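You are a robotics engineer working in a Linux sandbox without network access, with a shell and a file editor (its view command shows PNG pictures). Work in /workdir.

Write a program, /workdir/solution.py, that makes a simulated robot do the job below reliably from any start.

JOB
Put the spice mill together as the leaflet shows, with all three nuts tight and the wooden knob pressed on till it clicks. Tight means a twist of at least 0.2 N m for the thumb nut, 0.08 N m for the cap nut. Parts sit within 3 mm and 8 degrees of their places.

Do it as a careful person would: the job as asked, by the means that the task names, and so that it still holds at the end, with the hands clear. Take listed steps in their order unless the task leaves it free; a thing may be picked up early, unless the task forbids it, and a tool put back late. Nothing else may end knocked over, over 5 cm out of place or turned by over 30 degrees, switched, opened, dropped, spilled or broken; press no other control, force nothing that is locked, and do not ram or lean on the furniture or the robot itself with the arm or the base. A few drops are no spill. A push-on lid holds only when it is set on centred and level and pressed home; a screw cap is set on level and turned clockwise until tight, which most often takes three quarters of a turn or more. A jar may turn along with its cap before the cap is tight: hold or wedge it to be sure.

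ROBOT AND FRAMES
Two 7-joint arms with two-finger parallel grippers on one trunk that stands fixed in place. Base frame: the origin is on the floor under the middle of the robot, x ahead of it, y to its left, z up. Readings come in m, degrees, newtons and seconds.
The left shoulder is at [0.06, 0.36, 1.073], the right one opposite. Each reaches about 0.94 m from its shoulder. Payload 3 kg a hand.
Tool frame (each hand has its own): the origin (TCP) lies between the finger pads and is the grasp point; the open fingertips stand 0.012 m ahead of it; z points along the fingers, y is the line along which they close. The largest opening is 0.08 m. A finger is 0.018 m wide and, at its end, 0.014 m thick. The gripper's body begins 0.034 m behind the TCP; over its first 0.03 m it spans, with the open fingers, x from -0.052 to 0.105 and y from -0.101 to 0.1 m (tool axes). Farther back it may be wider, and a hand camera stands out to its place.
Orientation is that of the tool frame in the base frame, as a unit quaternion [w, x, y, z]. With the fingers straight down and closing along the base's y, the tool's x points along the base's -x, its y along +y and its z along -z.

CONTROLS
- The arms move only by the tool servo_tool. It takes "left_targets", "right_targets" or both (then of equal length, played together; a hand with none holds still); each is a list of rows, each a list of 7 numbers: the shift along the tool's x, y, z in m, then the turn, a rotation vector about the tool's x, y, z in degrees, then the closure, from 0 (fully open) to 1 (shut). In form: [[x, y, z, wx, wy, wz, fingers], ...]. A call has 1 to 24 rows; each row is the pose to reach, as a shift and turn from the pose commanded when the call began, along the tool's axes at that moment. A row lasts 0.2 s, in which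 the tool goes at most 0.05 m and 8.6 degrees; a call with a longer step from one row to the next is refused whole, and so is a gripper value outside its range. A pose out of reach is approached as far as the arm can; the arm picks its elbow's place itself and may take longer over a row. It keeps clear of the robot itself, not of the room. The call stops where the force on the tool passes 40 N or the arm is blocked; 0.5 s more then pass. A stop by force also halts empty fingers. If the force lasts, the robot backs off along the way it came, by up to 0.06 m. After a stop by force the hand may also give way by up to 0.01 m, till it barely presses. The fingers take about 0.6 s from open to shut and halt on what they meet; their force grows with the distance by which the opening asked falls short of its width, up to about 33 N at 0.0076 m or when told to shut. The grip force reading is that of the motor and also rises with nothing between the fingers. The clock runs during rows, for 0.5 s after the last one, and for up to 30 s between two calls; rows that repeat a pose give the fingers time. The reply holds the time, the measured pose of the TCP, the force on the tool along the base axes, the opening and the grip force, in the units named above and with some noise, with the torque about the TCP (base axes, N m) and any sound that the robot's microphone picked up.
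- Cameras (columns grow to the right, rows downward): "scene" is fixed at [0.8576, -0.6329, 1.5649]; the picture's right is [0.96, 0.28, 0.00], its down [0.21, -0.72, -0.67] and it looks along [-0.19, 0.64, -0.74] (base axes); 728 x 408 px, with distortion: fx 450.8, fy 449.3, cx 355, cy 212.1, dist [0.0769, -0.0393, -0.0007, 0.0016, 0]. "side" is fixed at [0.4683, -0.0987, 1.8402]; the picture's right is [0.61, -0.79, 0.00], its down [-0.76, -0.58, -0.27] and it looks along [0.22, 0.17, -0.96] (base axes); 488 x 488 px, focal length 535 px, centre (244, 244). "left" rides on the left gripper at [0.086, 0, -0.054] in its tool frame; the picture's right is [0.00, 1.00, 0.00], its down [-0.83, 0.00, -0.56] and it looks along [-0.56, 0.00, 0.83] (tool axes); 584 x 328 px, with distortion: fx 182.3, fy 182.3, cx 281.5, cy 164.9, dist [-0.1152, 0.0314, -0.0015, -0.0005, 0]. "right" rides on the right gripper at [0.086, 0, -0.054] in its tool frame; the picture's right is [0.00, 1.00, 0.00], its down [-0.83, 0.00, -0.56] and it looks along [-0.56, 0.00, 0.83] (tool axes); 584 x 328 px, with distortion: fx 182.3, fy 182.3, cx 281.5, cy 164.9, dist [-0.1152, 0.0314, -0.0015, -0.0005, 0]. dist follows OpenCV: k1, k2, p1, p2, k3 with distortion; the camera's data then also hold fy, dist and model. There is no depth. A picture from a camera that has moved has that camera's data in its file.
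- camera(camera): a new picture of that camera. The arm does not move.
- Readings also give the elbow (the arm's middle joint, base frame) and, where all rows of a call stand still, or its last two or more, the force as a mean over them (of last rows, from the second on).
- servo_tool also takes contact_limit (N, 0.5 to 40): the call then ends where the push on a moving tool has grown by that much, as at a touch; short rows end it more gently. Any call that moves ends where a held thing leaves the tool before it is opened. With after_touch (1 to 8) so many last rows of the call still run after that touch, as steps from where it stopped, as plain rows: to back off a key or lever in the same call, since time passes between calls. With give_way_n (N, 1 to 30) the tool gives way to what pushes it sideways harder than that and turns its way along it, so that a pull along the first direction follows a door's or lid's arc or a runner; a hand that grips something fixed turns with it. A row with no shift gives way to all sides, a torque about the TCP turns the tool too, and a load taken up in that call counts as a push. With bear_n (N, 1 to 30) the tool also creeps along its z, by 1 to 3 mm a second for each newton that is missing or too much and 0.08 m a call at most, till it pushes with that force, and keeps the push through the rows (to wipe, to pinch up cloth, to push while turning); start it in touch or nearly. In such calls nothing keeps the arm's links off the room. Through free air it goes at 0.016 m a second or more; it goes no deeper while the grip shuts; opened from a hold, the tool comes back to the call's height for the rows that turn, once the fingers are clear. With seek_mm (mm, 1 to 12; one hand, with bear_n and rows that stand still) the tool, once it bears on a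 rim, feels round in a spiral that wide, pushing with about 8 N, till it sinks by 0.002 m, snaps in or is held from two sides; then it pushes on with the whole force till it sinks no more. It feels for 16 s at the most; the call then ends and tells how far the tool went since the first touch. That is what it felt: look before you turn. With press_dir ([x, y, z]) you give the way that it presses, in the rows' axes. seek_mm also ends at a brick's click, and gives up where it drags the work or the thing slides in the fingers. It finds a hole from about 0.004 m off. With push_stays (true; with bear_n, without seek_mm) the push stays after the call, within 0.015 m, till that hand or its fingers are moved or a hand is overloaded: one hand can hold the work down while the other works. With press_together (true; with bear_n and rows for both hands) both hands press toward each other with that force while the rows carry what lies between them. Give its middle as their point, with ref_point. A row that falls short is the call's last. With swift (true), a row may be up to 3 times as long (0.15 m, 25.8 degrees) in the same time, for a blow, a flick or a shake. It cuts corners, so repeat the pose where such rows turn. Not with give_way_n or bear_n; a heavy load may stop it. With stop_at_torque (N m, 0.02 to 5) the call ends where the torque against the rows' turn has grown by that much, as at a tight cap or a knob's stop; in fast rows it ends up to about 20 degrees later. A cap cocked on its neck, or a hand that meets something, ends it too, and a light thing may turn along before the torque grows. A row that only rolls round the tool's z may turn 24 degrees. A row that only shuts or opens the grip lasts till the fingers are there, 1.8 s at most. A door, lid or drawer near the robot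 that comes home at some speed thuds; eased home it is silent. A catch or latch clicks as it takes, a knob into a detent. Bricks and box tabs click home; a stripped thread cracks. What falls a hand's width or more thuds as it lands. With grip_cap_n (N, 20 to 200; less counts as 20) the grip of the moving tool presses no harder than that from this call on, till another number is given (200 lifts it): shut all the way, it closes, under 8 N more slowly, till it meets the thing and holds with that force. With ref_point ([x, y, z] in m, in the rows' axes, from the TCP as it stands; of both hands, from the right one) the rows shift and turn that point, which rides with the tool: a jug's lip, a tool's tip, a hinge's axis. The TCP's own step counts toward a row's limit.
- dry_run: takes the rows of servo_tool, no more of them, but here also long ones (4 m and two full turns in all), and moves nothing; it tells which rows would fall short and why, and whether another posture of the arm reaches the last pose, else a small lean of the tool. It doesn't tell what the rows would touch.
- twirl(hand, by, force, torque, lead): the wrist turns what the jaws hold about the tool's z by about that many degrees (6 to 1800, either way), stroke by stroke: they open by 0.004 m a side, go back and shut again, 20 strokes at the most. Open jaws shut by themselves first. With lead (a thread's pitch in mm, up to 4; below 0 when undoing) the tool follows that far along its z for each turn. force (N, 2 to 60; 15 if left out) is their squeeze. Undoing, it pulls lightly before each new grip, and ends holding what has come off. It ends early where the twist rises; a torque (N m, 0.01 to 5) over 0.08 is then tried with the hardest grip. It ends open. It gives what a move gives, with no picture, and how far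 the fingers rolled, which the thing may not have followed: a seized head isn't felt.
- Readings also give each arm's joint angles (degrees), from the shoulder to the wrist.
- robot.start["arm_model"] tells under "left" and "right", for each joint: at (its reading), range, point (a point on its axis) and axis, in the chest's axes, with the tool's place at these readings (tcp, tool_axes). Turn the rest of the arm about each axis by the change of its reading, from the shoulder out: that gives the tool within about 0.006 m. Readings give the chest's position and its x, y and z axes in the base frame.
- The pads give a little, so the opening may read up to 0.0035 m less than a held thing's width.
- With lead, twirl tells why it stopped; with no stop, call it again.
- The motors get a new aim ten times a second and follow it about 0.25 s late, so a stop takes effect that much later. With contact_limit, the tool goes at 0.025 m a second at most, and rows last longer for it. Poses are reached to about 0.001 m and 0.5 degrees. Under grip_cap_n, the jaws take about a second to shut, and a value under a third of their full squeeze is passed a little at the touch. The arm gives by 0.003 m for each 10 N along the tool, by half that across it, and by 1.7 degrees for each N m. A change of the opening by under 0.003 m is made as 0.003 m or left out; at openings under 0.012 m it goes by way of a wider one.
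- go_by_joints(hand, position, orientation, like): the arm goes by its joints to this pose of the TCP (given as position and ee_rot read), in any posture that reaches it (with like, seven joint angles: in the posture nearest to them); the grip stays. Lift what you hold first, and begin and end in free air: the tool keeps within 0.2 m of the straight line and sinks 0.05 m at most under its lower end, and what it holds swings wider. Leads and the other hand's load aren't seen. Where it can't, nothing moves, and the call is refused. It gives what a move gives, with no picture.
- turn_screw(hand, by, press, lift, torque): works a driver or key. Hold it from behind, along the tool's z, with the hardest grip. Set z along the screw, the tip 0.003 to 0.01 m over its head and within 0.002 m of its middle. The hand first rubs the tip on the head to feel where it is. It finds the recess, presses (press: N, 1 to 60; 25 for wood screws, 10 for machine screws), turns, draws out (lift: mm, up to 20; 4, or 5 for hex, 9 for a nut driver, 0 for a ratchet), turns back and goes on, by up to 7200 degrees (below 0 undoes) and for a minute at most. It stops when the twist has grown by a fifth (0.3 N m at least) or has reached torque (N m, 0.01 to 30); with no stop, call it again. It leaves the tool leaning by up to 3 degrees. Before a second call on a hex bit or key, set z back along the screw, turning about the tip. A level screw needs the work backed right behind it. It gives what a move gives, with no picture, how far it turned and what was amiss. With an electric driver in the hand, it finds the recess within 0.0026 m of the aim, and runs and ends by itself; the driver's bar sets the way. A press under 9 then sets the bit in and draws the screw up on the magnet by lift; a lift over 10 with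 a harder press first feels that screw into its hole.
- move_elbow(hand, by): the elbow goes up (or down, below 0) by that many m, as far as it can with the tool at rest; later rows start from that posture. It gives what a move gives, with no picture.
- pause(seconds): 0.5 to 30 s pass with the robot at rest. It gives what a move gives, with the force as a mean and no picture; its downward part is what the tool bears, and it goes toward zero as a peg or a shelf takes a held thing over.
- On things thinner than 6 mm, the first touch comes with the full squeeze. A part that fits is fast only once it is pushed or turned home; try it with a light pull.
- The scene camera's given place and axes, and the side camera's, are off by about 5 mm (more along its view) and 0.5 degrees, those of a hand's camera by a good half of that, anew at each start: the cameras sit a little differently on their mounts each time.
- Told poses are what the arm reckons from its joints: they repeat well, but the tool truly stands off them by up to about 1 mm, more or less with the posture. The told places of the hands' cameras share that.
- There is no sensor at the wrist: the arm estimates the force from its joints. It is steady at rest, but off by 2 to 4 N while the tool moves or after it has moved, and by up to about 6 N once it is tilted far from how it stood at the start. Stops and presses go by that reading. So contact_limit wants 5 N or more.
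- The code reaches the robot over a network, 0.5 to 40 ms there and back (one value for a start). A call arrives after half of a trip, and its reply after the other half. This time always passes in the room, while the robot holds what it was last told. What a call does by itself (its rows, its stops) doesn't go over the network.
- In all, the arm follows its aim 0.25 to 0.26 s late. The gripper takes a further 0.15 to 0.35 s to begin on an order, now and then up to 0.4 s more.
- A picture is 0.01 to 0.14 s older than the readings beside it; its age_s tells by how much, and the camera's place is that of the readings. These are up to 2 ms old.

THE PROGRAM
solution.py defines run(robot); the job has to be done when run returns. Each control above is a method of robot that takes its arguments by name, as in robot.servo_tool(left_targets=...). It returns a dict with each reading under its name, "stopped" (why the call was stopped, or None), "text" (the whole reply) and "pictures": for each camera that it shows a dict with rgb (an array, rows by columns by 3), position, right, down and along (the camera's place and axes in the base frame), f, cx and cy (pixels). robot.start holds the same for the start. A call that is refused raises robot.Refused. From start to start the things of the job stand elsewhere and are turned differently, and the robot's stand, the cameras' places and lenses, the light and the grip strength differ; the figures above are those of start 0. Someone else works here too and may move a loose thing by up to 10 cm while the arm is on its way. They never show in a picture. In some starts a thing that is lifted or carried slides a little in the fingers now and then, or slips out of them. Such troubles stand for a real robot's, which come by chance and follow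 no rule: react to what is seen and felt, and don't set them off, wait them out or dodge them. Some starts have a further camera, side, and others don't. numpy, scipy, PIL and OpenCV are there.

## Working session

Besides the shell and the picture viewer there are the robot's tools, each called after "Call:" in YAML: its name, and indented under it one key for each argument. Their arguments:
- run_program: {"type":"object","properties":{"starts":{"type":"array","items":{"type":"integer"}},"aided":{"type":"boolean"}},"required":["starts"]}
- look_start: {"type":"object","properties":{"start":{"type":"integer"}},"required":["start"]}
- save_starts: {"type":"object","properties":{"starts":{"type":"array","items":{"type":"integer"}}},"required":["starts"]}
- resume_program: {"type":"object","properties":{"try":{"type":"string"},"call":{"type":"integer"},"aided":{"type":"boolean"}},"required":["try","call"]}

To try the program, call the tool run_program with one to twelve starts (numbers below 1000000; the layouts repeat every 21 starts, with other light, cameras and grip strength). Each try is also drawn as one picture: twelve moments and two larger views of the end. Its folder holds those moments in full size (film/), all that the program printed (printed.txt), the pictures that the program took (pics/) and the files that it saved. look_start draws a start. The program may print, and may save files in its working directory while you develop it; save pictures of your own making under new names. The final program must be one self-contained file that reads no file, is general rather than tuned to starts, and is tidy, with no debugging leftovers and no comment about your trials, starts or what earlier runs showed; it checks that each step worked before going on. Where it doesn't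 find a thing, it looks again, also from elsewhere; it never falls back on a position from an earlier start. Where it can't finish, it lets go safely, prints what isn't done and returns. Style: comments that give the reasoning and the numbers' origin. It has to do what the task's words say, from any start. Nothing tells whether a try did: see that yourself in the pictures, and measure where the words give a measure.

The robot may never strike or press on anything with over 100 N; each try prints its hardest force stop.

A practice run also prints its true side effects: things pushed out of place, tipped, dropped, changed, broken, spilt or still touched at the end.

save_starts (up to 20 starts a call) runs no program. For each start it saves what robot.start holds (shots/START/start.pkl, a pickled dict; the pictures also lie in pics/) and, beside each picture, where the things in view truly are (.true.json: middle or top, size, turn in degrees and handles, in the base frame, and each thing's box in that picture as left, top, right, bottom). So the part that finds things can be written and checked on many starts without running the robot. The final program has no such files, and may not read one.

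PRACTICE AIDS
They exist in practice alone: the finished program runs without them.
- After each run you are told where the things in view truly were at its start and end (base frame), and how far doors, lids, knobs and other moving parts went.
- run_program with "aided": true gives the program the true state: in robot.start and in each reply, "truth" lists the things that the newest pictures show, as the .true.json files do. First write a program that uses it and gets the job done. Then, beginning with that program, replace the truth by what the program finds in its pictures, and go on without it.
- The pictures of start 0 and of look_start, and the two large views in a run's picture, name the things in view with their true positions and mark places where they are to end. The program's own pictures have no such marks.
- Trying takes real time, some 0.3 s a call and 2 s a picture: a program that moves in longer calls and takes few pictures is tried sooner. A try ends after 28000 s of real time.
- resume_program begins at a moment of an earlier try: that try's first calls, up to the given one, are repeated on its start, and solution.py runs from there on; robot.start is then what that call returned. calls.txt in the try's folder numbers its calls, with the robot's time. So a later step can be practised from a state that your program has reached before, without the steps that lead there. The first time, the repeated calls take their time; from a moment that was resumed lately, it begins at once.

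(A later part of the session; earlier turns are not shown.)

```bash
cd /workdir && cat src/a_geom.py src/b_models.py src/c_view.py
```

```text
import itertools
from functools import cached_property

import cv2
import numpy as np
from scipy.ndimage import binary_fill_holes, map_coordinates, maximum_filter
from scipy.optimize import least_squares
from scipy.spatial import Delaunay, cKDTree
from scipy.spatial.transform import Rotation

# Lengths are millimetres and angles degrees throughout; only class Arm speaks metres to the robot.
X, Y, Z = np.eye(3)


def turn(axis, degrees):
    return Rotation.from_rotvec(np.asarray(axis, float) * degrees, degrees=True).as_matrix()


def heading(degrees):
    return np.array([np.cos(np.radians(degrees)), np.sin(np.radians(degrees)), 0.0])


def bearing(vector):
    return float(np.degrees(np.arctan2(vector[1], vector[0])))


def wrap(degrees, period=360.0):
    return (degrees + period / 2) % period - period / 2


def flat(vector):
    return float(np.hypot(vector[0], vector[1]))


def unit(vectors):
    return vectors / (np.linalg.norm(vectors, axis=-1, keepdims=True) + 1e-12)


class Pose:
    """A rigid placement: rotation R and origin p."""

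    def __init__(self, p=(0, 0, 0), R=np.eye(3)):
        self.p, self.R = np.array(p, float), np.array(R, float)

    @staticmethod
    def upright(p, yaw=0.0):
        return Pose(p, turn(Z, yaw))

    def __matmul__(self, other):
        return Pose(self.p + self.R @ other.p, self.R @ other.R)

    def __call__(self, points):
        return np.asarray(points, float) @ self.R.T + self.p

    def inverse(self):
        return Pose(-self.R.T @ self.p, self.R.T)

    def shifted(self, by):
        return Pose(self.p + by, self.R)

    def turned(self, axis, degrees, about=None):
        about, R = self.p if about is None else about, turn(axis, degrees)
        return Pose(about + R @ (self.p - about), R @ self.R)

    def angle_to(self, other):
        return float(np.degrees(Rotation.from_matrix(self.R.T @ other.R).magnitude()))

    def toward(self, other, share):
        spin = Rotation.from_matrix(self.R.T @ other.R).as_rotvec() * share
        return Pose(self.p + (other.p - self.p) * share, self.R @ Rotation.from_rotvec(spin).as_matrix())

    @property
    def yaw(self):
        return bearing(self.R[:, 0])

    @property
    def lean(self):
        return float(np.degrees(np.arccos(np.clip(self.R[2, 2], -1, 1))))


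class Round:
    """An upright cylinder or cone from z0 to z1, of diameter d0 below and d1 above."""

    def __init__(self, d0, z0, z1, d1=None, at=(0, 0), cut=False):
        self.r0, self.r1 = d0 / 2, (d0 if d1 is None else d1) / 2
        self.z0, self.z1, self.at, self.cut = z0, z1, np.array([*at, 0.0]), cut

    def depth(self, points):
        """How far points lie outside (below 0: inside), roughly."""
        z = points[..., 2]
        radius = self.r0 + (self.r1 - self.r0) * np.clip((z - self.z0) / (self.z1 - self.z0), 0, 1)
        out = np.hypot(points[..., 0] - self.at[0], points[..., 1] - self.at[1]) - radius
        return np.maximum(out, np.maximum(self.z0 - z, z - self.z1))

    def creases(self, step):
        for radius, z in ((self.r0, self.z0), (self.r1, self.z1)):
            angle = np.linspace(0, 2 * np.pi, max(12, int(2 * np.pi * radius / step)), endpoint=False)
            out = np.c_[np.cos(angle), np.sin(angle), 0 * angle]
            yield self.at + out * radius + Z * z, np.cross(Z, out)

    def outlines(self, eye, step):
        """The two lines along which sight rays from eye graze the side."""
        eye = eye - self.at
        radius = self.r0 + (self.r1 - self.r0) * (eye[2] - self.z0) / (self.z1 - self.z0)
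        if abs(radius) < flat(eye):
            for side in (-1, 1):
                out = heading(bearing(eye) + side * np.degrees(np.arccos(radius / flat(eye))))
                yield segment(self.at + out * self.r0 + Z * self.z0, self.at + out * self.r1 + Z * self.z1, step)


class Prism:
    """An upright prism over a convex polygon whose corners run anticlockwise."""

    def __init__(self, corners, z0, z1, cut=False):
        self.corners, self.z0, self.z1, self.cut = np.array(corners, float), z0, z1, cut
        along = unit(np.roll(self.corners, -1, 0) - self.corners)
        self.normals = np.c_[along[:, 1], -along[:, 0]]
        self.offsets = (self.normals * self.corners).sum(1)

    def depth(self, points):
        out = np.maximum(self.z0 - points[..., 2], points[..., 2] - self.z1)
        for (nx, ny), offset in zip(self.normals, self.offsets):
            out = np.maximum(out, points[..., 0] * nx + points[..., 1] * ny - offset)
        return out

    def creases(self, step):
        for a, b in zip(self.corners, np.roll(self.corners, -1, 0)):
            yield segment([*a, self.z0], [*b, self.z0], step)
            yield segment([*a, self.z1], [*b, self.z1], step)
            yield segment([*a, self.z0], [*a, self.z1], step)

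    def outlines(self, eye, step):
        return ()


def segment(a, b, step):
    a, b = np.array(a, float), np.array(b, float)
    count = max(2, int(np.linalg.norm(b - a) / step))
    return a + np.outer((np.arange(count) + 0.5) / count, b - a), np.tile(unit(b - a), (count, 1))


def box(x0, x1, y0, y1, z0, z1, cut=False):
    return Prism([(x0, y0), (x1, y0), (x1, y1), (x0, y1)], z0, z1, cut)


def hexagon(across_flats, z0, z1, cut=False):
    """A hexagon with two flats facing along x, as on all keyed parts of the mill."""
    return Prism([heading(30 + 60 * k)[:2] * across_flats / np.sqrt(3) for k in range(6)], z0, z1, cut)


class Shape:
    """A solid made by adding and cutting pieces in turn, with the edges that a camera can see on it."""

    def __init__(self, *pieces, step=1.2):
        self.pieces, self.step = pieces, step
        points, tangents = (np.vstack(c) for c in zip(*(c for p in pieces for c in p.creases(step))))
        # The share of a small circle round an edge that lies in the solid tells a sharp crease from
        # a shallow one, and both from lines that are buried or in the air.
        a = unit(np.cross(tangents, [0.3, 0.2, 1.0]))
        angle = (np.arange(24)[:, None, None] + 0.37) * np.pi / 12
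        ring = points + 0.3 * (a * np.cos(angle) + np.cross(tangents, a) * np.sin(angle))
        share = (self.depth(ring) < 0).mean(0)
        real = (share > 0.05) & (share < 0.95) & (abs(share - 0.5) > 0.03)
        self.points, self.tangents, self.sharp = points[real], tangents[real], abs(share[real] - 0.5) > 0.15
        self.low, self.high = self.points.min(0), self.points.max(0)
        self.radius = float(np.hypot(*self.points[:, :2].T).max())
        # Points all over the surface, 4 mm apart, for the hand's clearance.
        grid = np.stack(np.meshgrid(*(np.arange(a - 1, b + 3, 4.0) for a, b in zip(self.low, self.high))), -1).reshape(-1, 3)
        grid = grid[abs(self.depth(grid)) <= 2]
        slope = unit(np.stack([self.depth(grid + 0.05 * e) - self.depth(grid - 0.05 * e) for e in (X, Y, Z)], 1))
        self.skin = np.vstack([grid - slope * self.depth(grid)[:, None], self.points[::2]])

    def depth(self, points):
        out = np.full(points.shape[:-1], 1e6)
        for piece in self.pieces:
            out = np.maximum(out, -piece.depth(points)) if piece.cut else np.minimum(out, piece.depth(points))
        return out

    @cached_property
    def corners(self):
        """For each added piece, points whose hull it is."""
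        return [np.vstack([line for line, _ in piece.creases(self.step)]) for piece in self.pieces if not piece.cut]

    @cached_property
    def middle(self):
        """The centre of gravity."""
        grid = self.low + (self.high - self.low) * (np.indices((40, 40, 40)).reshape(3, -1).T + 0.5) / 40
        return grid[self.depth(grid) < 0].mean(0)

    def blocks(self, points, eye, margin=-0.12):
        """Whether the solid, grown by margin, stands between each of points and eye."""
        rays = unit(eye - points) + 1e-9
        ends = (np.stack([self.low - 2 - margin, self.high + 2 + margin])[:, None] - points) / rays
        near = np.maximum(ends.min(0).max(1), 0.5)
        far = np.minimum(ends.max(0).min(1), np.linalg.norm(eye - points, axis=1))
        blocked, crossing = np.zeros(len(points), bool), far > near
        steps = near[crossing] + (far - near)[crossing] * np.linspace(0, 1, 48)[:, None] ** 1.7
        blocked[crossing] = (self.depth(points[crossing] + steps[..., None] * rays[crossing]) < margin).any(0)
        return blocked

    def edges(self, eye):
        """Points and tangents of the sharp creases and the outlines that are seen from eye."""
        behind = self.points + unit(self.points - eye) * np.array([0.5, 1.5])[:, None, None]
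        wanted = self.sharp | (self.depth(behind) > 0).all(0)
        points, tangents = [self.points[wanted]], [self.tangents[wanted]]
        for piece in self.pieces:
            if not piece.cut:
                for line, along in piece.outlines(eye, self.step):
                    bare = abs(self.depth(line)) < 0.05
                    points.append(line[bare])
                    tangents.append(along[bare])
        points, tangents = np.vstack(points), np.vstack(tangents)
        seen = ~self.blocks(points, eye)
        return points[seen], tangents[seen]


def rests(shape, period):
    """The ways in which shape can lie on a table, least tilted first, as poses with its middle over the origin."""
    found, points = [], shape.points - shape.middle
    for toward in range(0, min(period, 271), 90):
        turns = [turn(Y, tilt) @ turn(Z, -toward) for tilt in range(-8, 189)]
        height = np.array([-(points @ R[2]).min() for R in turns])
        # A rest is a least height of the middle, which a tilt of 8 degrees either way raises by a hundredth or more.
        found += [Pose(Z * height[i] - turns[i] @ shape.middle, turns[i]) for i in range(8, 189)
                  if height[i] == height[i - 8:i + 9].min() and min(height[i - 8], height[i + 8]) > 1.011 * height[i]]
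    found.sort(key=lambda rest: rest.lean)
    return [rest for i, rest in enumerate(found) if all(rest.R[2] @ other.R[2] < 0.97 for other in found[:i])]


def lathe(*profile):
    """Pieces of a turned body from (diameter, height) pairs, bottom to top."""
    return [Round(d0, z0, z1, d1) for (d0, z0), (d1, z1) in zip(profile, profile[1:]) if z1 > z0]


def bore(diameter, z0, z1, top=None, at=(0, 0)):
    return Round(diameter, z0 - 0.01, z1 + 0.01, top, at, cut=True)


TABLE = 740.0
STUDS = (-50.0, 50.0)
CASE = Shape(box(-74.5, 74.5, -64.5, 64.5, 0, 14), box(-63, 63, -52, 52, 14, 84),
             box(-27.9, 27.9, -52.01, 40, 14, 52.6, cut=True), Round(62, 84, 93), hexagon(46.1, 84, 93.01, cut=True),
             bore(34, 60, 84), Round(16, 60, 80), bore(10, 60, 80),
             *(Round(d, z0, z1, at=(x, 0)) for x in STUDS for d, z0, z1 in ((11.8, 84, 140), (5.6, 140, 160))), step=2)
HOLDER = Shape(box(-30, 30, -30, 30, 0, 26), bore(10, 7, 26), step=1.5)
SHAFT = Shape(Round(9.4, 0, 19), Round(16, 19, 23), hexagon(10, 23, 40.6), Round(9.4, 40.6, 110.5),
              hexagon(7.9, 110.5, 120.8), Round(5.6, 120.8, 130.5))
DRAWER = Shape(box(-26, 26, 0, 83, 0, 36), box(-22.7, 22.7, 3.5, 80.2, 1.5, 36.01, cut=True),
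               box(-29.5, 29.5, -8.8, 0, 0, 43), box(-7.9, 7.9, -25.5, -16.2, 19, 24), step=2)
CONE = Shape(Round(29, 0, 24.4, 21.6), hexagon(10.6, -0.01, 24.41, cut=True), step=0.8)
RING = Shape(hexagon(44.6, 0, 21.3), bore(34.4, 0, 21.3, 33.3))
HOPPER = Shape(Round(59.6, 0, 12), Round(59.6, 12, 41.7, 82.3), bore(53.4, 12, 41.7, 76.1), bore(40.7, 0, 12), step=2)
BRIDGE = Shape(box(-62.8, 62.8, -13, 13, 0, 10), bore(17, 0, 10), *(bore(7.2, 0, 10, at=(x, 0)) for x in STUDS))
BUSH = Shape(Round(15.5, 0, 10), Round(23.8, 10, 20), bore(10.1, 0, 20))
NUT = Shape(Round(15.5, 0, 5), Round(26.8, 5, 15), bore(6.4, 0, 15))
SPACER = Shape(Round(27.8, 0, 12), bore(10.4, 0, 12))
CRANK = Shape(Round(24.3, 0, 10), box(0, 85, -6.2, 6.2, 0, 8.3), Round(19.5, 0, 10, at=(85, 0)),
              Round(5.5, 10, 26, at=(85, 0)), hexagon(8.6, -0.01, 10.01, cut=True))
CAP = Shape(*lathe((26.2, 0), (26.2, 16), (21.6, 19.3), (10, 21)))
KNOB = Shape(*lathe((18.8, 0), (18.8, 17), (25.8, 21.5), (25.8, 30.5), (21, 32.5), (12, 34)))
LEAFLET, LEAFLET_LEAN = Shape(box(-210, 210, 0, 4, 0, 306), step=5), 30

FINGER = Shape(box(-9, 9, 0, 14.5, -9, 12), box(-10, 10, 2, 20, -22, -6), box(-11, 11, 6, 27, -36, -18), step=3)
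PALM = Shape(box(-20, 20, -101, 101, -60, -34), step=8)
CAMERA = Pose([86, 0, -54], np.c_[[0, 1, 0], [-0.8271, 0, -0.5621], [-0.5621, 0, 0.8271]])


def hand_pieces(width):
    return [(PALM, Pose()), (FINGER, Pose(Y * width / 2)), (FINGER, Pose.upright(-Y * width / 2, 180))]


def grown(mask, pixels):
    return cv2.dilate(mask, cv2.getStructuringElement(cv2.MORPH_ELLIPSE, (2 * pixels + 1,) * 2))


class View:
    """One picture with its camera. mount corrects the told place of the camera; tool and width say where the hand was."""

    def __init__(self, picture, mount=None, tool=None, width=0.0):
        self.rgb = np.asarray(picture["rgb"], np.float32)
        left, _, right = np.linalg.svd(np.c_[picture["right"], picture["down"], picture["along"]])
        self.told = Pose(np.asarray(picture["position"]) * 1000, left @ right)
        self.camera = self.told @ (mount or Pose())
        self.focal = np.array([picture["f"], picture.get("fy", picture["f"])], float)
        self.centre = np.array([picture["cx"], picture["cy"]], float)
        self.dist = np.array(picture.get("dist", np.zeros(5)), float)
        self.tool, self.width = tool, width
        self.smooth = cv2.GaussianBlur(self.rgb, (0, 0), 0.6)

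    def project(self, points, camera=None):
        local = (camera or self.camera).inverse()(points)
        x, y = (local[..., i] / np.maximum(local[..., 2], 1.0) for i in (0, 1))
        k1, k2, p1, p2, k3 = self.dist
        r2 = np.minimum(x * x + y * y, 6.0)  # the lens polynomial holds only within the picture
        scale = 1 + r2 * (k1 + r2 * (k2 + r2 * k3))
        bent = np.stack([x * scale + 2 * p1 * x * y + p2 * (r2 + 2 * x * x),
                         y * scale + 2 * p2 * x * y + p1 * (r2 + 2 * y * y)], -1)
        return bent * self.focal + self.centre

    def shows(self, points, hiding=(), border=4):
        """Which points lie in the picture, clear of the hand and of the (shape, pose) pairs in hiding."""
        pixel = self.project(points)
        ok = (pixel > border).all(-1) & (pixel < np.array(self.rgb.shape[1::-1]) - 1 - border).all(-1)
        if self.tool is not None:
            hiding = [*hiding, *((shape, self.tool @ pose) for shape, pose in hand_pieces(self.width))]
        for shape, pose in hiding:
            local = pose.inverse()
            ok[ok] = ~shape.blocks(local(points[ok]), local(self.camera.p), margin=1.0)
        return ok

    def worth(self, points):
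        """Near and steep views tell most about things on the table; 1 is straight down from 300 mm."""
        rays = self.camera.p - points
        return (300 * rays[..., 2] / (rays ** 2).sum(-1)) ** 2

    def silhouette(self, shape, pose):
        mask = np.zeros(self.rgb.shape[:2], np.uint8)
        for corners in shape.corners:
            pixels = np.clip(self.project(pose(corners)), -3000, 3000)
            cv2.fillConvexPoly(mask, cv2.convexHull(np.rint(pixels * 8).astype(np.int32)), 1, shift=3)
        return mask

    def uncovered(self, hiding):
        """1 where the picture shows neither the hand nor one of the (shape, pose) pairs in hiding."""
        hand = [(shape, self.tool @ pose) for shape, pose in hand_pieces(self.width)]
        return 1 - np.float32(grown(np.max([self.silhouette(*thing) for thing in (*hand, *hiding)], axis=0), 1))

    @cached_property
    def tones(self):
        """Each pixel's hue, saturation and brightness against the table, which is the brightest large surface."""
        least = self.smooth.min(2)
        low, high = np.percentile(least, (70, 95))
        white = np.median(self.smooth[(least >= low) & (least <= high)], axis=0)
        rgb = np.float32(self.smooth * white.mean() / white)
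        hsv = cv2.cvtColor(rgb, cv2.COLOR_RGB2HSV)
        # Closing wipes out dark parts, up to 45 pixels wide, and keeps the arms' broad shadows.
        table = cv2.morphologyEx(cv2.medianBlur(np.uint8(np.clip(rgb.min(2), 0, 255)), 9), cv2.MORPH_CLOSE, np.ones((45, 45), np.uint8))
        return hsv[..., 0], hsv[..., 1], rgb.mean(2) / (cv2.blur(np.float32(table), (15, 15)) + 1)

    def colours(self, pixels):
        return np.stack([map_coordinates(self.smooth[..., c], [pixels[..., 1], pixels[..., 0]], order=1, mode="nearest")
                         for c in range(3)], -1)


class Trace:
    """The edges of a shape as one view should show them, with the picture's contrast across each."""

    STEP = 0.5  # pixels between samples across an edge

    def __init__(self, view, shape, pose, span, hiding=()):
        points, tangents = shape.edges(pose.inverse()(view.camera.p))
        seen = view.shows(pose(points), hiding)
        points, tangents = points[seen], tangents[seen]
        pixels = view.project(pose(points))
        along = view.project(pose(points + tangents)) - pixels
        # An edge that points at the camera has no direction in the picture.
        broad = np.linalg.norm(along, axis=1) * np.linalg.norm(pose(points) - view.camera.p, axis=1) > 0.25 * view.focal[0]
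        self.view, self.points, self.pixels, along = view, points[broad], pixels[broad], unit(along[broad])
        self.normals = np.c_[-along[:, 1], along[:, 0]]
        self.offsets = np.arange(-span, span + 0.01, self.STEP)
        across = np.arange(-span - 0.5, span + 0.51, self.STEP)[:, None] * self.normals[:, None]
        colour = sum(view.colours((self.pixels + side * along)[:, None] + across) for side in (-0.9, 0, 0.9)) / 3
        # Contrast counts relative to brightness, so that edges in the shade weigh as much as lit ones.
        level = colour.mean((1, 2))[:, None] + 40
        self.contrast = np.linalg.norm(colour[:, 2:] - colour[:, :-2], axis=2) / level

    def shift(self, pose, camera=None):
        """How many pixels each edge moves across itself when the shape takes another pose."""
        return ((self.view.project(pose(self.points), camera) - self.pixels) * self.normals).sum(1)

    def support(self, shifts):
        """The summed edge evidence, at most 1 a point, for each row of shifts."""
        index = np.rint((shifts - self.offsets[0]) / self.STEP).astype(int)
        inside = (index >= 0) & (index < len(self.offsets))
        evidence = self.contrast / (self.contrast + 0.12)
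        return (evidence[np.arange(len(self.points)), np.clip(index, 0, len(self.offsets) - 1)] * inside).sum(-1)

    def peaks(self, spread):
        """The offset of the likeliest real edge for each point, and a weight that is 0 where there is none."""
        c, rows = self.contrast, np.arange(len(self.points))
        is_peak = (c[:, 1:-1] >= c[:, :-2]) & (c[:, 1:-1] > c[:, 2:])
        merit = is_peak * c[:, 1:-1] * np.exp(-0.5 * (self.offsets[1:-1] / spread) ** 2)
        best = merit.argmax(1) + 1
        before, top, after = c[rows, best - 1], c[rows, best], c[rows, best + 1]
        found = self.offsets[best] + self.STEP * 0.5 * (before - after) / np.minimum(before - 2 * top + after, -1e-9)
        weight = (merit.max(1) > 0) * np.clip((top - 0.03) / 0.15, 0, 1)
        return np.where(weight > 0, found, 0.0), weight


def displaced(pose, freedoms, amounts):
    """pose moved by amounts along freedoms: ("slide", direction, reach) or ("spin", axis, reach, centre)."""
    moved = pose
    for (kind, axis, _, *centre), amount in zip(freedoms, amounts):
        moved = moved.shifted(axis * amount) if kind == "slide" else moved.turned(axis, amount, *centre)
    return moved


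def on_top(reach, yaw_reach=None):
    """The freedoms of a thing that stands upright."""
    return [("slide", X, reach), ("slide", Y, reach)] + ([] if yaw_reach is None else [("spin", Z, yaw_reach)])


def fit(views, shape, pose, freedoms, hiding=()):
    """Fit shape to the edges in views, starting from pose.

    Each freedom is first searched on a grid as far as its reach, then all are refined together.
    Returns the pose and the share of the expected edges that were found within a pixel of it.
    """
    def linear(traces):
        return [np.stack([t.shift(displaced(pose, freedoms, 0.1 * e)) / 0.1 for e in np.eye(len(freedoms))], 1) for t in traces]

    def trace(span):
        return [t for t in (Trace(v, shape, pose, span, hiding) for v in views) if len(t.points) > 5]

    reach = np.array([f[2] for f in freedoms], float)
    traces = trace(3)
    if traces and reach.any():
        rates = np.max([np.percentile(abs(j), 90, axis=0) for j in linear(traces)], axis=0)
        traces = trace(min(30, int(np.linalg.norm(rates * reach)) + 2))
        # One grid step moves the edges by about a pixel.
        axes = [np.linspace(-r, r, 2 * min(int(np.ceil(r * rate)), 10) + 1) for r, rate in zip(reach, rates)]
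        grid = np.array(list(itertools.product(*axes)))
        score = sum(np.concatenate([t.support(part @ j.T) for part in np.array_split(grid, len(grid) // 500 + 1)])
                    for t, j in zip(traces, linear(traces)))
        pose = displaced(pose, freedoms, grid[np.argmax(score)])
    quality = 0.0
    for spread in (1.5, 1.0, 0.8):
        traces = trace(3)
        if not traces:
            return pose, 0.0
        slopes = np.vstack(linear(traces))
        found, weight = (np.concatenate(c) for c in zip(*(t.peaks(spread) for t in traces)))
        amounts = np.zeros(len(freedoms))
        for _ in range(6):
            w = weight / (1 + ((found - slopes @ amounts) / (0.5 * spread)) ** 2)
            amounts = np.linalg.solve((slopes.T * w) @ slopes + 0.05 * np.eye(len(freedoms)), (slopes.T * w) @ found)
        pose = displaced(pose, freedoms, amounts)
        quality = float(((abs(found - slopes @ amounts) < 1.0) * np.minimum(1, 3 * weight)).mean())
    return pose, quality


def fit_mount(views, mount, shape, pose, spreads):
    """Where a hand's camera truly sits, from views of one standing shape; edges are sought within each of spreads in turn.

    Returns the mount (the true camera in the told camera's axes), the shape's pose and the share of edges found.
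    """
    for view in views:
        view.camera = view.told @ mount

    def moved(amounts):
        step = Pose(amounts[:3], Rotation.from_rotvec(amounts[3:6], degrees=True).as_matrix())
        return mount @ step, displaced(pose, on_top(0, 0), amounts[6:])

    for spread in spreads:
        traces = [Trace(view, shape, pose, int(2 * spread) + 2) for view in views]
        traces = [trace for trace in traces if len(trace.points) > 5]
        found, weight = (np.concatenate(c) for c in zip(*(t.peaks(spread) for t in traces)))

        def misses(amounts):
            camera, place = moved(amounts)
            return weight * (np.concatenate([t.shift(place, t.view.told @ camera) for t in traces]) - found)

        best = least_squares(misses, np.zeros(9), loss="cauchy", f_scale=0.5 * spread)
        mount, pose = moved(best.x)
        for view in views:
            view.camera = view.told @ mount
    return mount, pose, float(((abs(best.fun) < 1) * np.minimum(1, 3 * weight)).mean())
```

```bash
cd /workdir && cat src/d_arm.py src/e_plan.py
```

```text
def pointing(toward, tilt=0.0, roll=0.0):
    """The tool's axes with its camera side toward a bearing, and the fingers tilted from straight down that way."""
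    return turn(Z, toward) @ turn(Y, -tilt) @ np.diag([1.0, -1.0, -1.0]) @ turn(X, roll)


def stretch(shoulder, pose):
    """How far the wrist must be from the shoulder: it lies 207 mm behind the TCP and 88 mm off the tool's axis."""
    arm = pose.p - pose.R[:, 2] * 207 - shoulder
    along = arm @ pose.R[:, 2]
    return float(np.hypot(along, np.sqrt(max(arm @ arm - along ** 2, 0)) - 88))


class Arm:
    """One arm. Every move is planned from the measured pose, so errors don't add up."""

    def __init__(self, robot, name):
        self.robot, self.name, self.side = robot, name, 1 if name == "left" else -1
        self.shoulder = np.array([60.0, 360.0 * self.side, 1073.0])
        self.reply, self.mount = robot.start, Pose()
        self.model = robot.start["arm_model"][name]
        self.load, self.held = None, None  # the part in the fingers, and its pose in the tool's axes
        self.closure, self.heard = float(np.clip(1 - self.width / 80, 0, 1)), ""

    def read(self, key):
        return self.reply[f"{self.name}_{key}"]

    @property
    def pose(self):
        w, x, y, z = self.read("ee_rot")
        return Pose(np.array(self.read("position")) * 1000, Rotation.from_quat([x, y, z, w]).as_matrix())

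    @property
    def width(self):
        return self.read("gripper_width") * 1000

    @property
    def empty(self):
        """Whether the jaws have shut on nothing; the thinnest hold, the hopper's wall, reads about 3 mm."""
        return self.width < 1.5

    def rows(self, poses):
        here, rows, last = self.pose.inverse(), [], np.zeros(3)
        for step in (here @ pose for pose in poses):
            # Past half a turn the rotation vector has to grow on, not flip over.
            spin = Rotation.from_matrix(step.R).as_rotvec(degrees=True)
            last = min(spin, spin - 360 * unit(spin), key=lambda option: np.linalg.norm(option - last))
            rows.append([*map(float, step.p / 1000), *map(float, last), self.closure])
        return rows

    def servo(self, rows, **options):
        self.reply = self.robot.servo_tool(**{f"{self.name}_targets": rows}, **options)
        self.closure = rows[-1][6]
        self.heard += str(self.reply.get("heard", ""))
        return not self.reply["stopped"] and not any("out of reach" in key for key in self.reply)

    def play(self, poses, **options):
        """Follow poses; False if the arm was stopped or fell short."""
        return all(self.servo(self.rows(poses[i:i + 24]), **options) for i in range(0, len(poses), 24))

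    def winding(self, pose):
        """The bearing of the tool's x, counted so that the wrist's dead zone is never crossed."""
        middle = bearing(pose.p - self.shoulder) + 132 * self.side
        return middle + wrap(bearing(pose.R[:, 1]) + 90 - middle)

    def between(self, a, b, step=35.0, swing=7.0):
        """Poses from a to b, the TCP in a straight line and the wrist turning the way that it can."""
        spin = self.winding(b) - self.winding(a)
        unspun = b.turned(Z, -spin)
        count = int(max(1, np.ceil(np.linalg.norm(b.p - a.p) / step), np.ceil(np.hypot(spin, a.angle_to(unspun)) / swing)))
        return [a.toward(unspun, k / count).turned(Z, spin * k / count) for k in range(1, count + 1)]

    def drawn_in(self, a, b, step=25.0, swing=6.0):
        """The poses between a and b, drawn in toward the shoulder where a turning wrist would be out of reach."""
        limit = max(705, stretch(self.shoulder, a), stretch(self.shoulder, b)) + 1
        poses = []
        for pose in self.between(a, b, step, swing):
            while stretch(self.shoulder, pose) > limit:
                pose = pose.shifted(-2 * heading(bearing(pose.p - self.shoulder)))
            poses.append(pose)
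        return poses

    def move(self, *goals, step=25.0, **options):
        """Go through goals; False if the arm was stopped or fell short."""
        return all(self.play(self.drawn_in(self.pose, goal, step), **options) for goal in goals)

    def settle(self, goal, within=0.6):
        """Go to goal, and take up what the servo leaves over."""
        for _ in range(3):
            if np.linalg.norm(self.pose.p - goal.p) < within and self.pose.angle_to(goal) < 0.3:
                break
            if not self.move(goal, step=5, contact_limit=10):
                break

    def withdraw(self, by):
        """Draw the hand slowly out of a tight place. A finger that rubs on something is given three tries to get by."""
        goal = self.pose.shifted(by)
        return any(self.move(goal, step=5, contact_limit=10) for _ in range(3))

    def can(self, *goals):
        """Whether the joints allow the way through goals from the posture that the arm has now."""
        stations = [self.pose, *goals]
        poses = [pose for a, b in zip(stations, goals) for pose in self.drawn_in(a, b, step=150, swing=30)]
        reply = self.robot.dry_run(**{f"{self.name}_targets": self.rows(poses[:24])})
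        return not any("fall short" in key for key in reply)

    def tool_at(self, joints):
        """The tool's pose at these joint angles."""
        chain, model = Pose(Z * self.shoulder[2]), self.model
        for angle, at, point, axis in zip(joints, model["at"], np.array(model["point"]) * 1000, model["axis"]):
            chain = chain @ Pose().turned(unit(np.array(axis)), angle - at, point)
        return chain @ Pose(np.array(model["tcp"]) * 1000, Rotation.from_matrix(np.transpose(model["tool_axes"])).as_matrix())

    def posture(self, tool):
        """Joint angles that reach tool with the elbow up and the forearm little rolled, or None if there are none."""
        def misses(joints):
            miss = tool.inverse() @ self.tool_at(joints)
            return [*miss.p, *(3 * Rotation.from_matrix(miss.R).as_rotvec(degrees=True)), joints[2] / 50, joints[4] / 100]

        out = bearing(tool.p - self.shoulder)
        low, high = np.transpose(self.model["range"]) + [[4], [-4]]
        first = np.clip([-out * self.side, 45, 0, 85, 0, 30, (self.winding(tool) - out) * self.side - 180], low + 1, high - 1)
        best = least_squares(misses, first, bounds=(low, high), ftol=1e-3)
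        return best.x if np.linalg.norm(best.fun[:6]) < 1 else None

    def unwind(self, goal):
        """Go to goal by the joints, into a plain posture."""
        joints, (x, y, z, w) = self.posture(goal), Rotation.from_matrix(goal.R).as_quat()
        self.reply = self.robot.go_by_joints(hand=self.name, position=(goal.p / 1000).tolist(), orientation=[float(c) for c in (w, x, y, z)],
                                             **({} if joints is None else {"like": joints.tolist()}))

    def fingers(self, width, **options):
        self.servo([[0.0] * 6 + [float(np.clip(1 - width / 80, 0, 1))]], **options)

    def look(self):
        picture = self.robot.camera(camera=self.name)["pictures"][self.name]
        return View(picture, self.mount, self.pose, self.width)


class Hold:
    """A way to hold a part: the tool's pose in the part's axes, the part's width there, and the turns
    about the part's own axis at which the same hold can be taken. cost ranks it among the others."""

    def __init__(self, tool, width, turns, cost):
        self.tool, self.width, self.turns, self.cost = tool, width, turns, cost


ALL_ROUND = range(0, 360, 10)


def pinches(width, point, tilts, turns=ALL_ROUND, toward=0, cost=0.0):
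    """Holds with upright pads and the TCP at point. The first tilt is the best."""
    return [Hold(Pose(point, pointing(toward, tilt)), width, turns, cost + abs(tilt - tilts[0]) / 15) for tilt in tilts]


class Part:
    """One thing on the table. period is the turn after which it looks the same (10 stands for round) and seat
    its place in the case's axes. Counted from that place upward, it begins to go over the shaft or a stud
    at entry, can last catch on something at ledge, and is let go at short. girths tell where it can be pinched
    when it has fallen over: a point, the line of the pinch (None: across its axis) and the width there."""

    def __init__(self, name, shape, material, period, seat=None, entry=0, ledge=0, short=0, holds=(), girths=()):
        self.name, self.shape, self.material, self.period = name, shape, material, period
        self.seat = None if seat is None else Pose(seat)
        self.entry, self.ledge, self.short = entry, ledge, short
        self.holds, self.spare_holds, self.girths = holds, (), girths
        self.reversible = shape in (RING, BRIDGE, SPACER)  # the same either way up
        self.pose, self.taken_from, self.turned = None, None, 0.0
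        self.seated, self.astray = False, False  # astray: it may have fallen over

    @property
    def tipped(self):
        return self.pose.lean > 12

    @cached_property
    def rests(self):
        return [rest for rest in rests(self.shape, self.period) if rest.lean < 170 or not self.reversible]


def make_parts():
    """All things, the large and plainly coloured ones first: in this order they are looked for."""
    # At a tilt of 35 degrees the hand's camera looks straight down, past the held part onto its seat.
    # A tilted fingertip's lowest corner lies 15 mm under the TCP; the heights keep it 1.5 mm or more over the table
    # and over what lies round the seat. Cone and ring go 80 mm down the shaft, which passes the palm at 42 degrees.
    tilts, along_bar = (35, 45, 25, 15), (10, 0, 20, 30, 40, -10, -20)
    # The hopper is wider than the jaws, so they take its wall, which leans by 21 degrees, at the rim.
    rim = [Hold(Pose([-38.5, 0, 38.9], turn(Y, -21) @ pointing(side, 38)), 4.0, ALL_ROUND, 0) for side in (-90, 90)]
    bar = [hold for x in (-28, 0, 28) for hold in pinches(26, (x, 0, 16.7), along_bar, (0, 180))]
    hub = pinches(23.6, (0, 0, 16.7), along_bar, (-20, -10, 0, 10, 20, 160, 170, 180, 190, 200))

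    def girths(level, width, height):
        return [((0, 0, level), None, width), ((0, 0, height / 2), Z, height)]

    def thumb_nut(name, stud):
        return Part(name, NUT, "brass", 10, (stud, 0, 150), 10, 10, 6, pinches(26.8, (0, 0, 19), (*tilts, 0)), girths(10, 26.8, 15))

    parts = [Part("case", CASE, "dark wood", 360), Part("leaflet", LEAFLET, None, 360),
             Part("hopper", HOPPER, "brass", 10, (0, 0, 97), 95, 8, 0, rim, [((0, 0, 5), None, 60)]),
             Part("holder", HOLDER, "pale wood", 90),
             Part("shaft", SHAFT, "steel", 60, (0, 0, 60.5), 20, 20, 0, pinches(9.4, (0, 0, 100), tilts),
                  [((0, 0, level), None, 9.4) for level in (98, 62, 8)]),
             Part("drawer", DRAWER, "pale wood", 360, (0, -52, 14), 0, 0, 0, pinches(59, (0, -4.5, 30), (45, 35), [0], 90),
                  [((0, 41, 14), X, 52), ((0, 12, 24), X, 52), ((0, 81.5, 30), Y, 3.5)]),
             Part("bridge", BRIDGE, "iron", 180, (0, 0, 140), 52, 20, 0, bar),
             Part("crank", CRANK, "red", 360, (0, 0, 172), 20, 9, 0, hub, [((85, 0, 22), X, 5.5)]),
             Part("spacer", SPACER, "blue", 10, (0, 0, 160), 32, 11, 0, pinches(27.8, (0, 0, 17), tilts), girths(6, 27.8, 12)),
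             Part("ring", RING, "steel", 60, (0, 0, 84), 108, 9, 0, pinches(44.6, (0, -6, 26), (42, 50), range(0, 360, 60), 90), [((0, 0, 10.6), None, 48)]),
             Part("bush", BUSH, "bronze", 10, (0, 0, 140), 52, 10, 0, pinches(23.4, (0, 0, 26.5), tilts), girths(15, 23.4, 20)),
             thumb_nut("thumb nut", STUDS[0]), thumb_nut("second thumb nut", STUDS[1]),
             # The crank's far end gives by 10 mm under a light push, so the knob goes below its seat.
             Part("knob", KNOB, "pale wood", 10, (85, 0, 182), 16, 5, -5, pinches(25.8, (0, 0, 33), tilts), girths(26, 25.8, 34)),
             Part("cap nut", CAP, "iron", 10, (0, 0, 182), 10, 10, 6, pinches(26.2, (0, 0, 19), (*tilts, 0)), girths(8, 26.2, 21)),
             # Held low on its taper, the cone is let go on the shaft's hexagon and slides the rest of the way.
             Part("cone", CONE, "steel", 60, (0, 0, 84), 108, 17, 6, pinches(25.5, (-6, 0, 21), (42, 50), range(0, 360, 5)), girths(9, 26.5, 24.4))]
    parts = {part.name: part for part in parts}
    parts["crank"].spare_holds = [hold for toward in range(0, 360, 30) for hold in pinches(5.9, (85, 0, 27), (35, 45), [0], toward)]
    parts["drawer"].spare_holds = [hold for toward in (90, 270) for y in (25, 70) for hold in pinches(52, (0, y, 31), (20, 0, 40), [0], toward)]
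    return parts


def fallen_holds(part):
    """The holds on a part that has fallen over. The pad's middle is at a girth or, near the table, its lowest corner."""
    holds, axis = [], part.pose.R[:, 2]
    for point, line, width in part.girths if part.tipped else ():
        if line is not None:
            lines = [part.pose.R @ line] * int(abs(part.pose.R[2] @ line) < 0.4)
        else:
            lines = [np.cross(Z, axis)] if flat(axis) > 0.5 else [heading(angle) for angle in range(0, 180, 30)]
        # Beyond these tilts the camera or the housing opposite it meets the table.
        for across, side, tilt in itertools.product(lines, (-90, 90), (-30, -15, 0, 20, 35, 50)):
            R, corner = pointing(bearing(across) + side, tilt), np.array([-9 * np.sign(tilt), 0, 12])
            inward = np.array([0, 0, 4]) - corner
            on_pad = corner + inward * min(1, (part.pose(point)[2] - TABLE - 1.5) / (R @ inward)[2])
            holds.append(Hold(part.pose.inverse() @ Pose(part.pose(point) - R @ on_pad, R), width, [0], 0))
    return holds


def hand_boxes(opening):
    """The hand as boxes (lowest and highest corner) in the tool's axes; the fingertips come first."""
    half = opening / 2
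    fingers = [((-x, half, z0), (x, half + y, z1)) for x, y, z0, z1 in
               ((9, 14, -9, 12), (9.5, 17.5, -14, -9), (10, 21.5, -19, -14), (11, 26, -36, -19))]
    boxes = [box for low, high in fingers for box in ((low, high), ((low[0], -high[1], low[2]), (high[0], -low[1], high[2])))]
    return np.array(boxes + [((-17, -101, -70), (17, 101, -34)), ((-32, -103, -110), (32, 103, -70)),  # palm
                             ((-53, -35, -95), (-17, 35, -44)),  # the housing opposite the camera
                             ((17, -16, -80), (80, 16, -65)), ((78, -14, -80), (106, 14, -46)),  # camera
                             ((-50, -50, -260), (50, 50, -110))], float)  # wrist


def gap(pose, boxes, cloud, within=25.0):
    """The least distance, up to within, between boxes that stand at pose and the points of cloud."""
    points = pose.inverse()(cloud)
    points = points[((points > boxes[:, 0].min(0) - within) & (points < boxes[:, 1].max(0) + within)).all(1)]
    for low, high in boxes if len(points) else ():
        outside = np.maximum(np.maximum(low - points, points - high), 0)
        within = min(within, float(np.sqrt(np.einsum("ij,ij->i", outside, outside).min())))
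    return within


def wrist_of(arm, tool):
    back = arm.shoulder - tool.p
    return tool.p - tool.R[:, 2] * 207 + 88 * unit(back - tool.R[:, 2] * (back @ tool.R[:, 2]))


def wrist_gap(arm, tool, cloud):
    """The wrist's joints fill a ball of 75 mm."""
    return float(np.linalg.norm(cloud - wrist_of(arm, tool), axis=1).min(initial=500.0)) - 75


def headroom(tool, boxes):
    """How far the lowest corner of boxes, which stand at tool, is over the table."""
    return tool(np.stack([np.where(corner, boxes[:, 1], boxes[:, 0]) for corner in itertools.product((0, 1), repeat=3)]))[..., 2].min() - TABLE


def room(arm, tool, opening, cloud, way=Z):
    """The least gap between the hand and the points of cloud or the table, as it comes to tool from along way."""
    boxes = hand_boxes(opening)
    cloud = cloud[np.hypot(*(cloud - tool.p)[:, :2].T) < 330]
    gaps = [gap(tool.shifted(way * lift), boxes, cloud, 10) for lift in (0, 8, 20, 40, 70, 110)]
    # The fingertips are meant to come within 1.5 mm of the table.
    tips = np.inf if headroom(tool, boxes[:8]) > 0.5 else 0
    return min(tips, headroom(tool, boxes[8:]), wrist_gap(arm, tool, cloud), *gaps)


def wrist_bend(arm, tool):
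    """Roughly the sixth joint's angle with the elbow up, from the upper arm's 327 mm and the forearm's 393 mm."""
    out = heading(bearing(tool.p - arm.shoulder))
    wrist = wrist_of(arm, tool) - arm.shoulder
    span = np.linalg.norm(wrist)
    inner = np.arccos(np.clip((393 ** 2 + span ** 2 - 327 ** 2) / (2 * 393 * span), -1, 1))
    return 78 + np.degrees(np.arcsin(wrist[2] / span) - inner - np.arctan2(tool.R[:, 2] @ out, -tool.R[2, 2]))


def strain(arm, tool):
    """How ill a pose suits the arm; infinite where it is out of reach, near the wrist's dead zone or too far from upright."""
    length = max(stretch(arm.shoulder, tool.shifted(Z * lift)) for lift in (0, 60))
    twist = (arm.winding(tool) - bearing(tool.p - arm.shoulder)) * arm.side
    if length > 714 or not -35 < twist < 290 or tool.lean < 118 or abs(tool.R[2, 1]) > 0.5:
        return np.inf
    # The sixth joint ends at -33 degrees; near that the elbow has to swing far out.
    return max(length - 690, 0) / 10 + abs(twist - 10) / 60 + max(-18 - wrist_bend(arm, tool), 0) / 6


def effort(arm, tool, opening, cloud, way=Z, wanted=7.0):
    """The cost of bringing the hand to tool: its strain, and each millimetre of room that is lacking."""
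    cost = strain(arm, tool)
    if cost < np.inf:
        free = room(arm, tool, opening, cloud, way)
        cost += max(wanted - free, 0) if free > 1.2 else np.inf
    return cost


class Plan:
    """One move of a part: the arm, the tool's pose in the part's axes, the jaws' width and where the part goes."""

    def __init__(self, cost, arm, grip, width, goal):
        self.cost, self.arm, self.grip, self.width, self.goal = cost, arm, grip, width, goal


def opening_for(width):
    return min(80.0, width + 16)


def grips(arms, part, pose, cloud, holds):
    """The holds that can be taken on part at pose, as {(arm, hold): {turn: cost}}."""
    holds = [hold for hold in holds if gap(hold.tool, hand_boxes(0)[8:], part.shape.skin) > 3]
    found = {(arm, hold): {angle: effort(arm, pose @ Pose.upright((0, 0, 0), angle) @ hold.tool, opening_for(hold.width), cloud)
                           for angle in hold.turns} for arm in arms for hold in holds}
    found = {key: {angle: cost for angle, cost in costs.items() if cost < np.inf} for key, costs in found.items()}
    return {key: costs for key, costs in found.items() if costs}


def plans(part, takes, goal, cloud, way=Z):
    """The moves that bring part from one of the grips in takes to goal, or to a pose that looks like it; best first."""
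    found = []
    for (arm, hold), costs in takes.items():
        placing = {}
        for (angle, cost), spin in itertools.product(costs.items(), range(0, 360, part.period)):
            total = (angle + spin) % 360
            if total not in placing:
                placing[total] = effort(arm, goal @ Pose.upright((0, 0, 0), total) @ hold.tool, hold.width + 5, cloud, way, 5.0)
            if placing[total] < np.inf:
                found.append((cost + placing[total] + hold.cost, arm, hold, angle, spin))
    found.sort(key=lambda option: option[0])
    return [Plan(cost, arm, Pose.upright((0, 0, 0), angle) @ hold.tool, hold.width, goal.turned(Z, spin))
            for cost, arm, hold, angle, spin in found[:200]]
```

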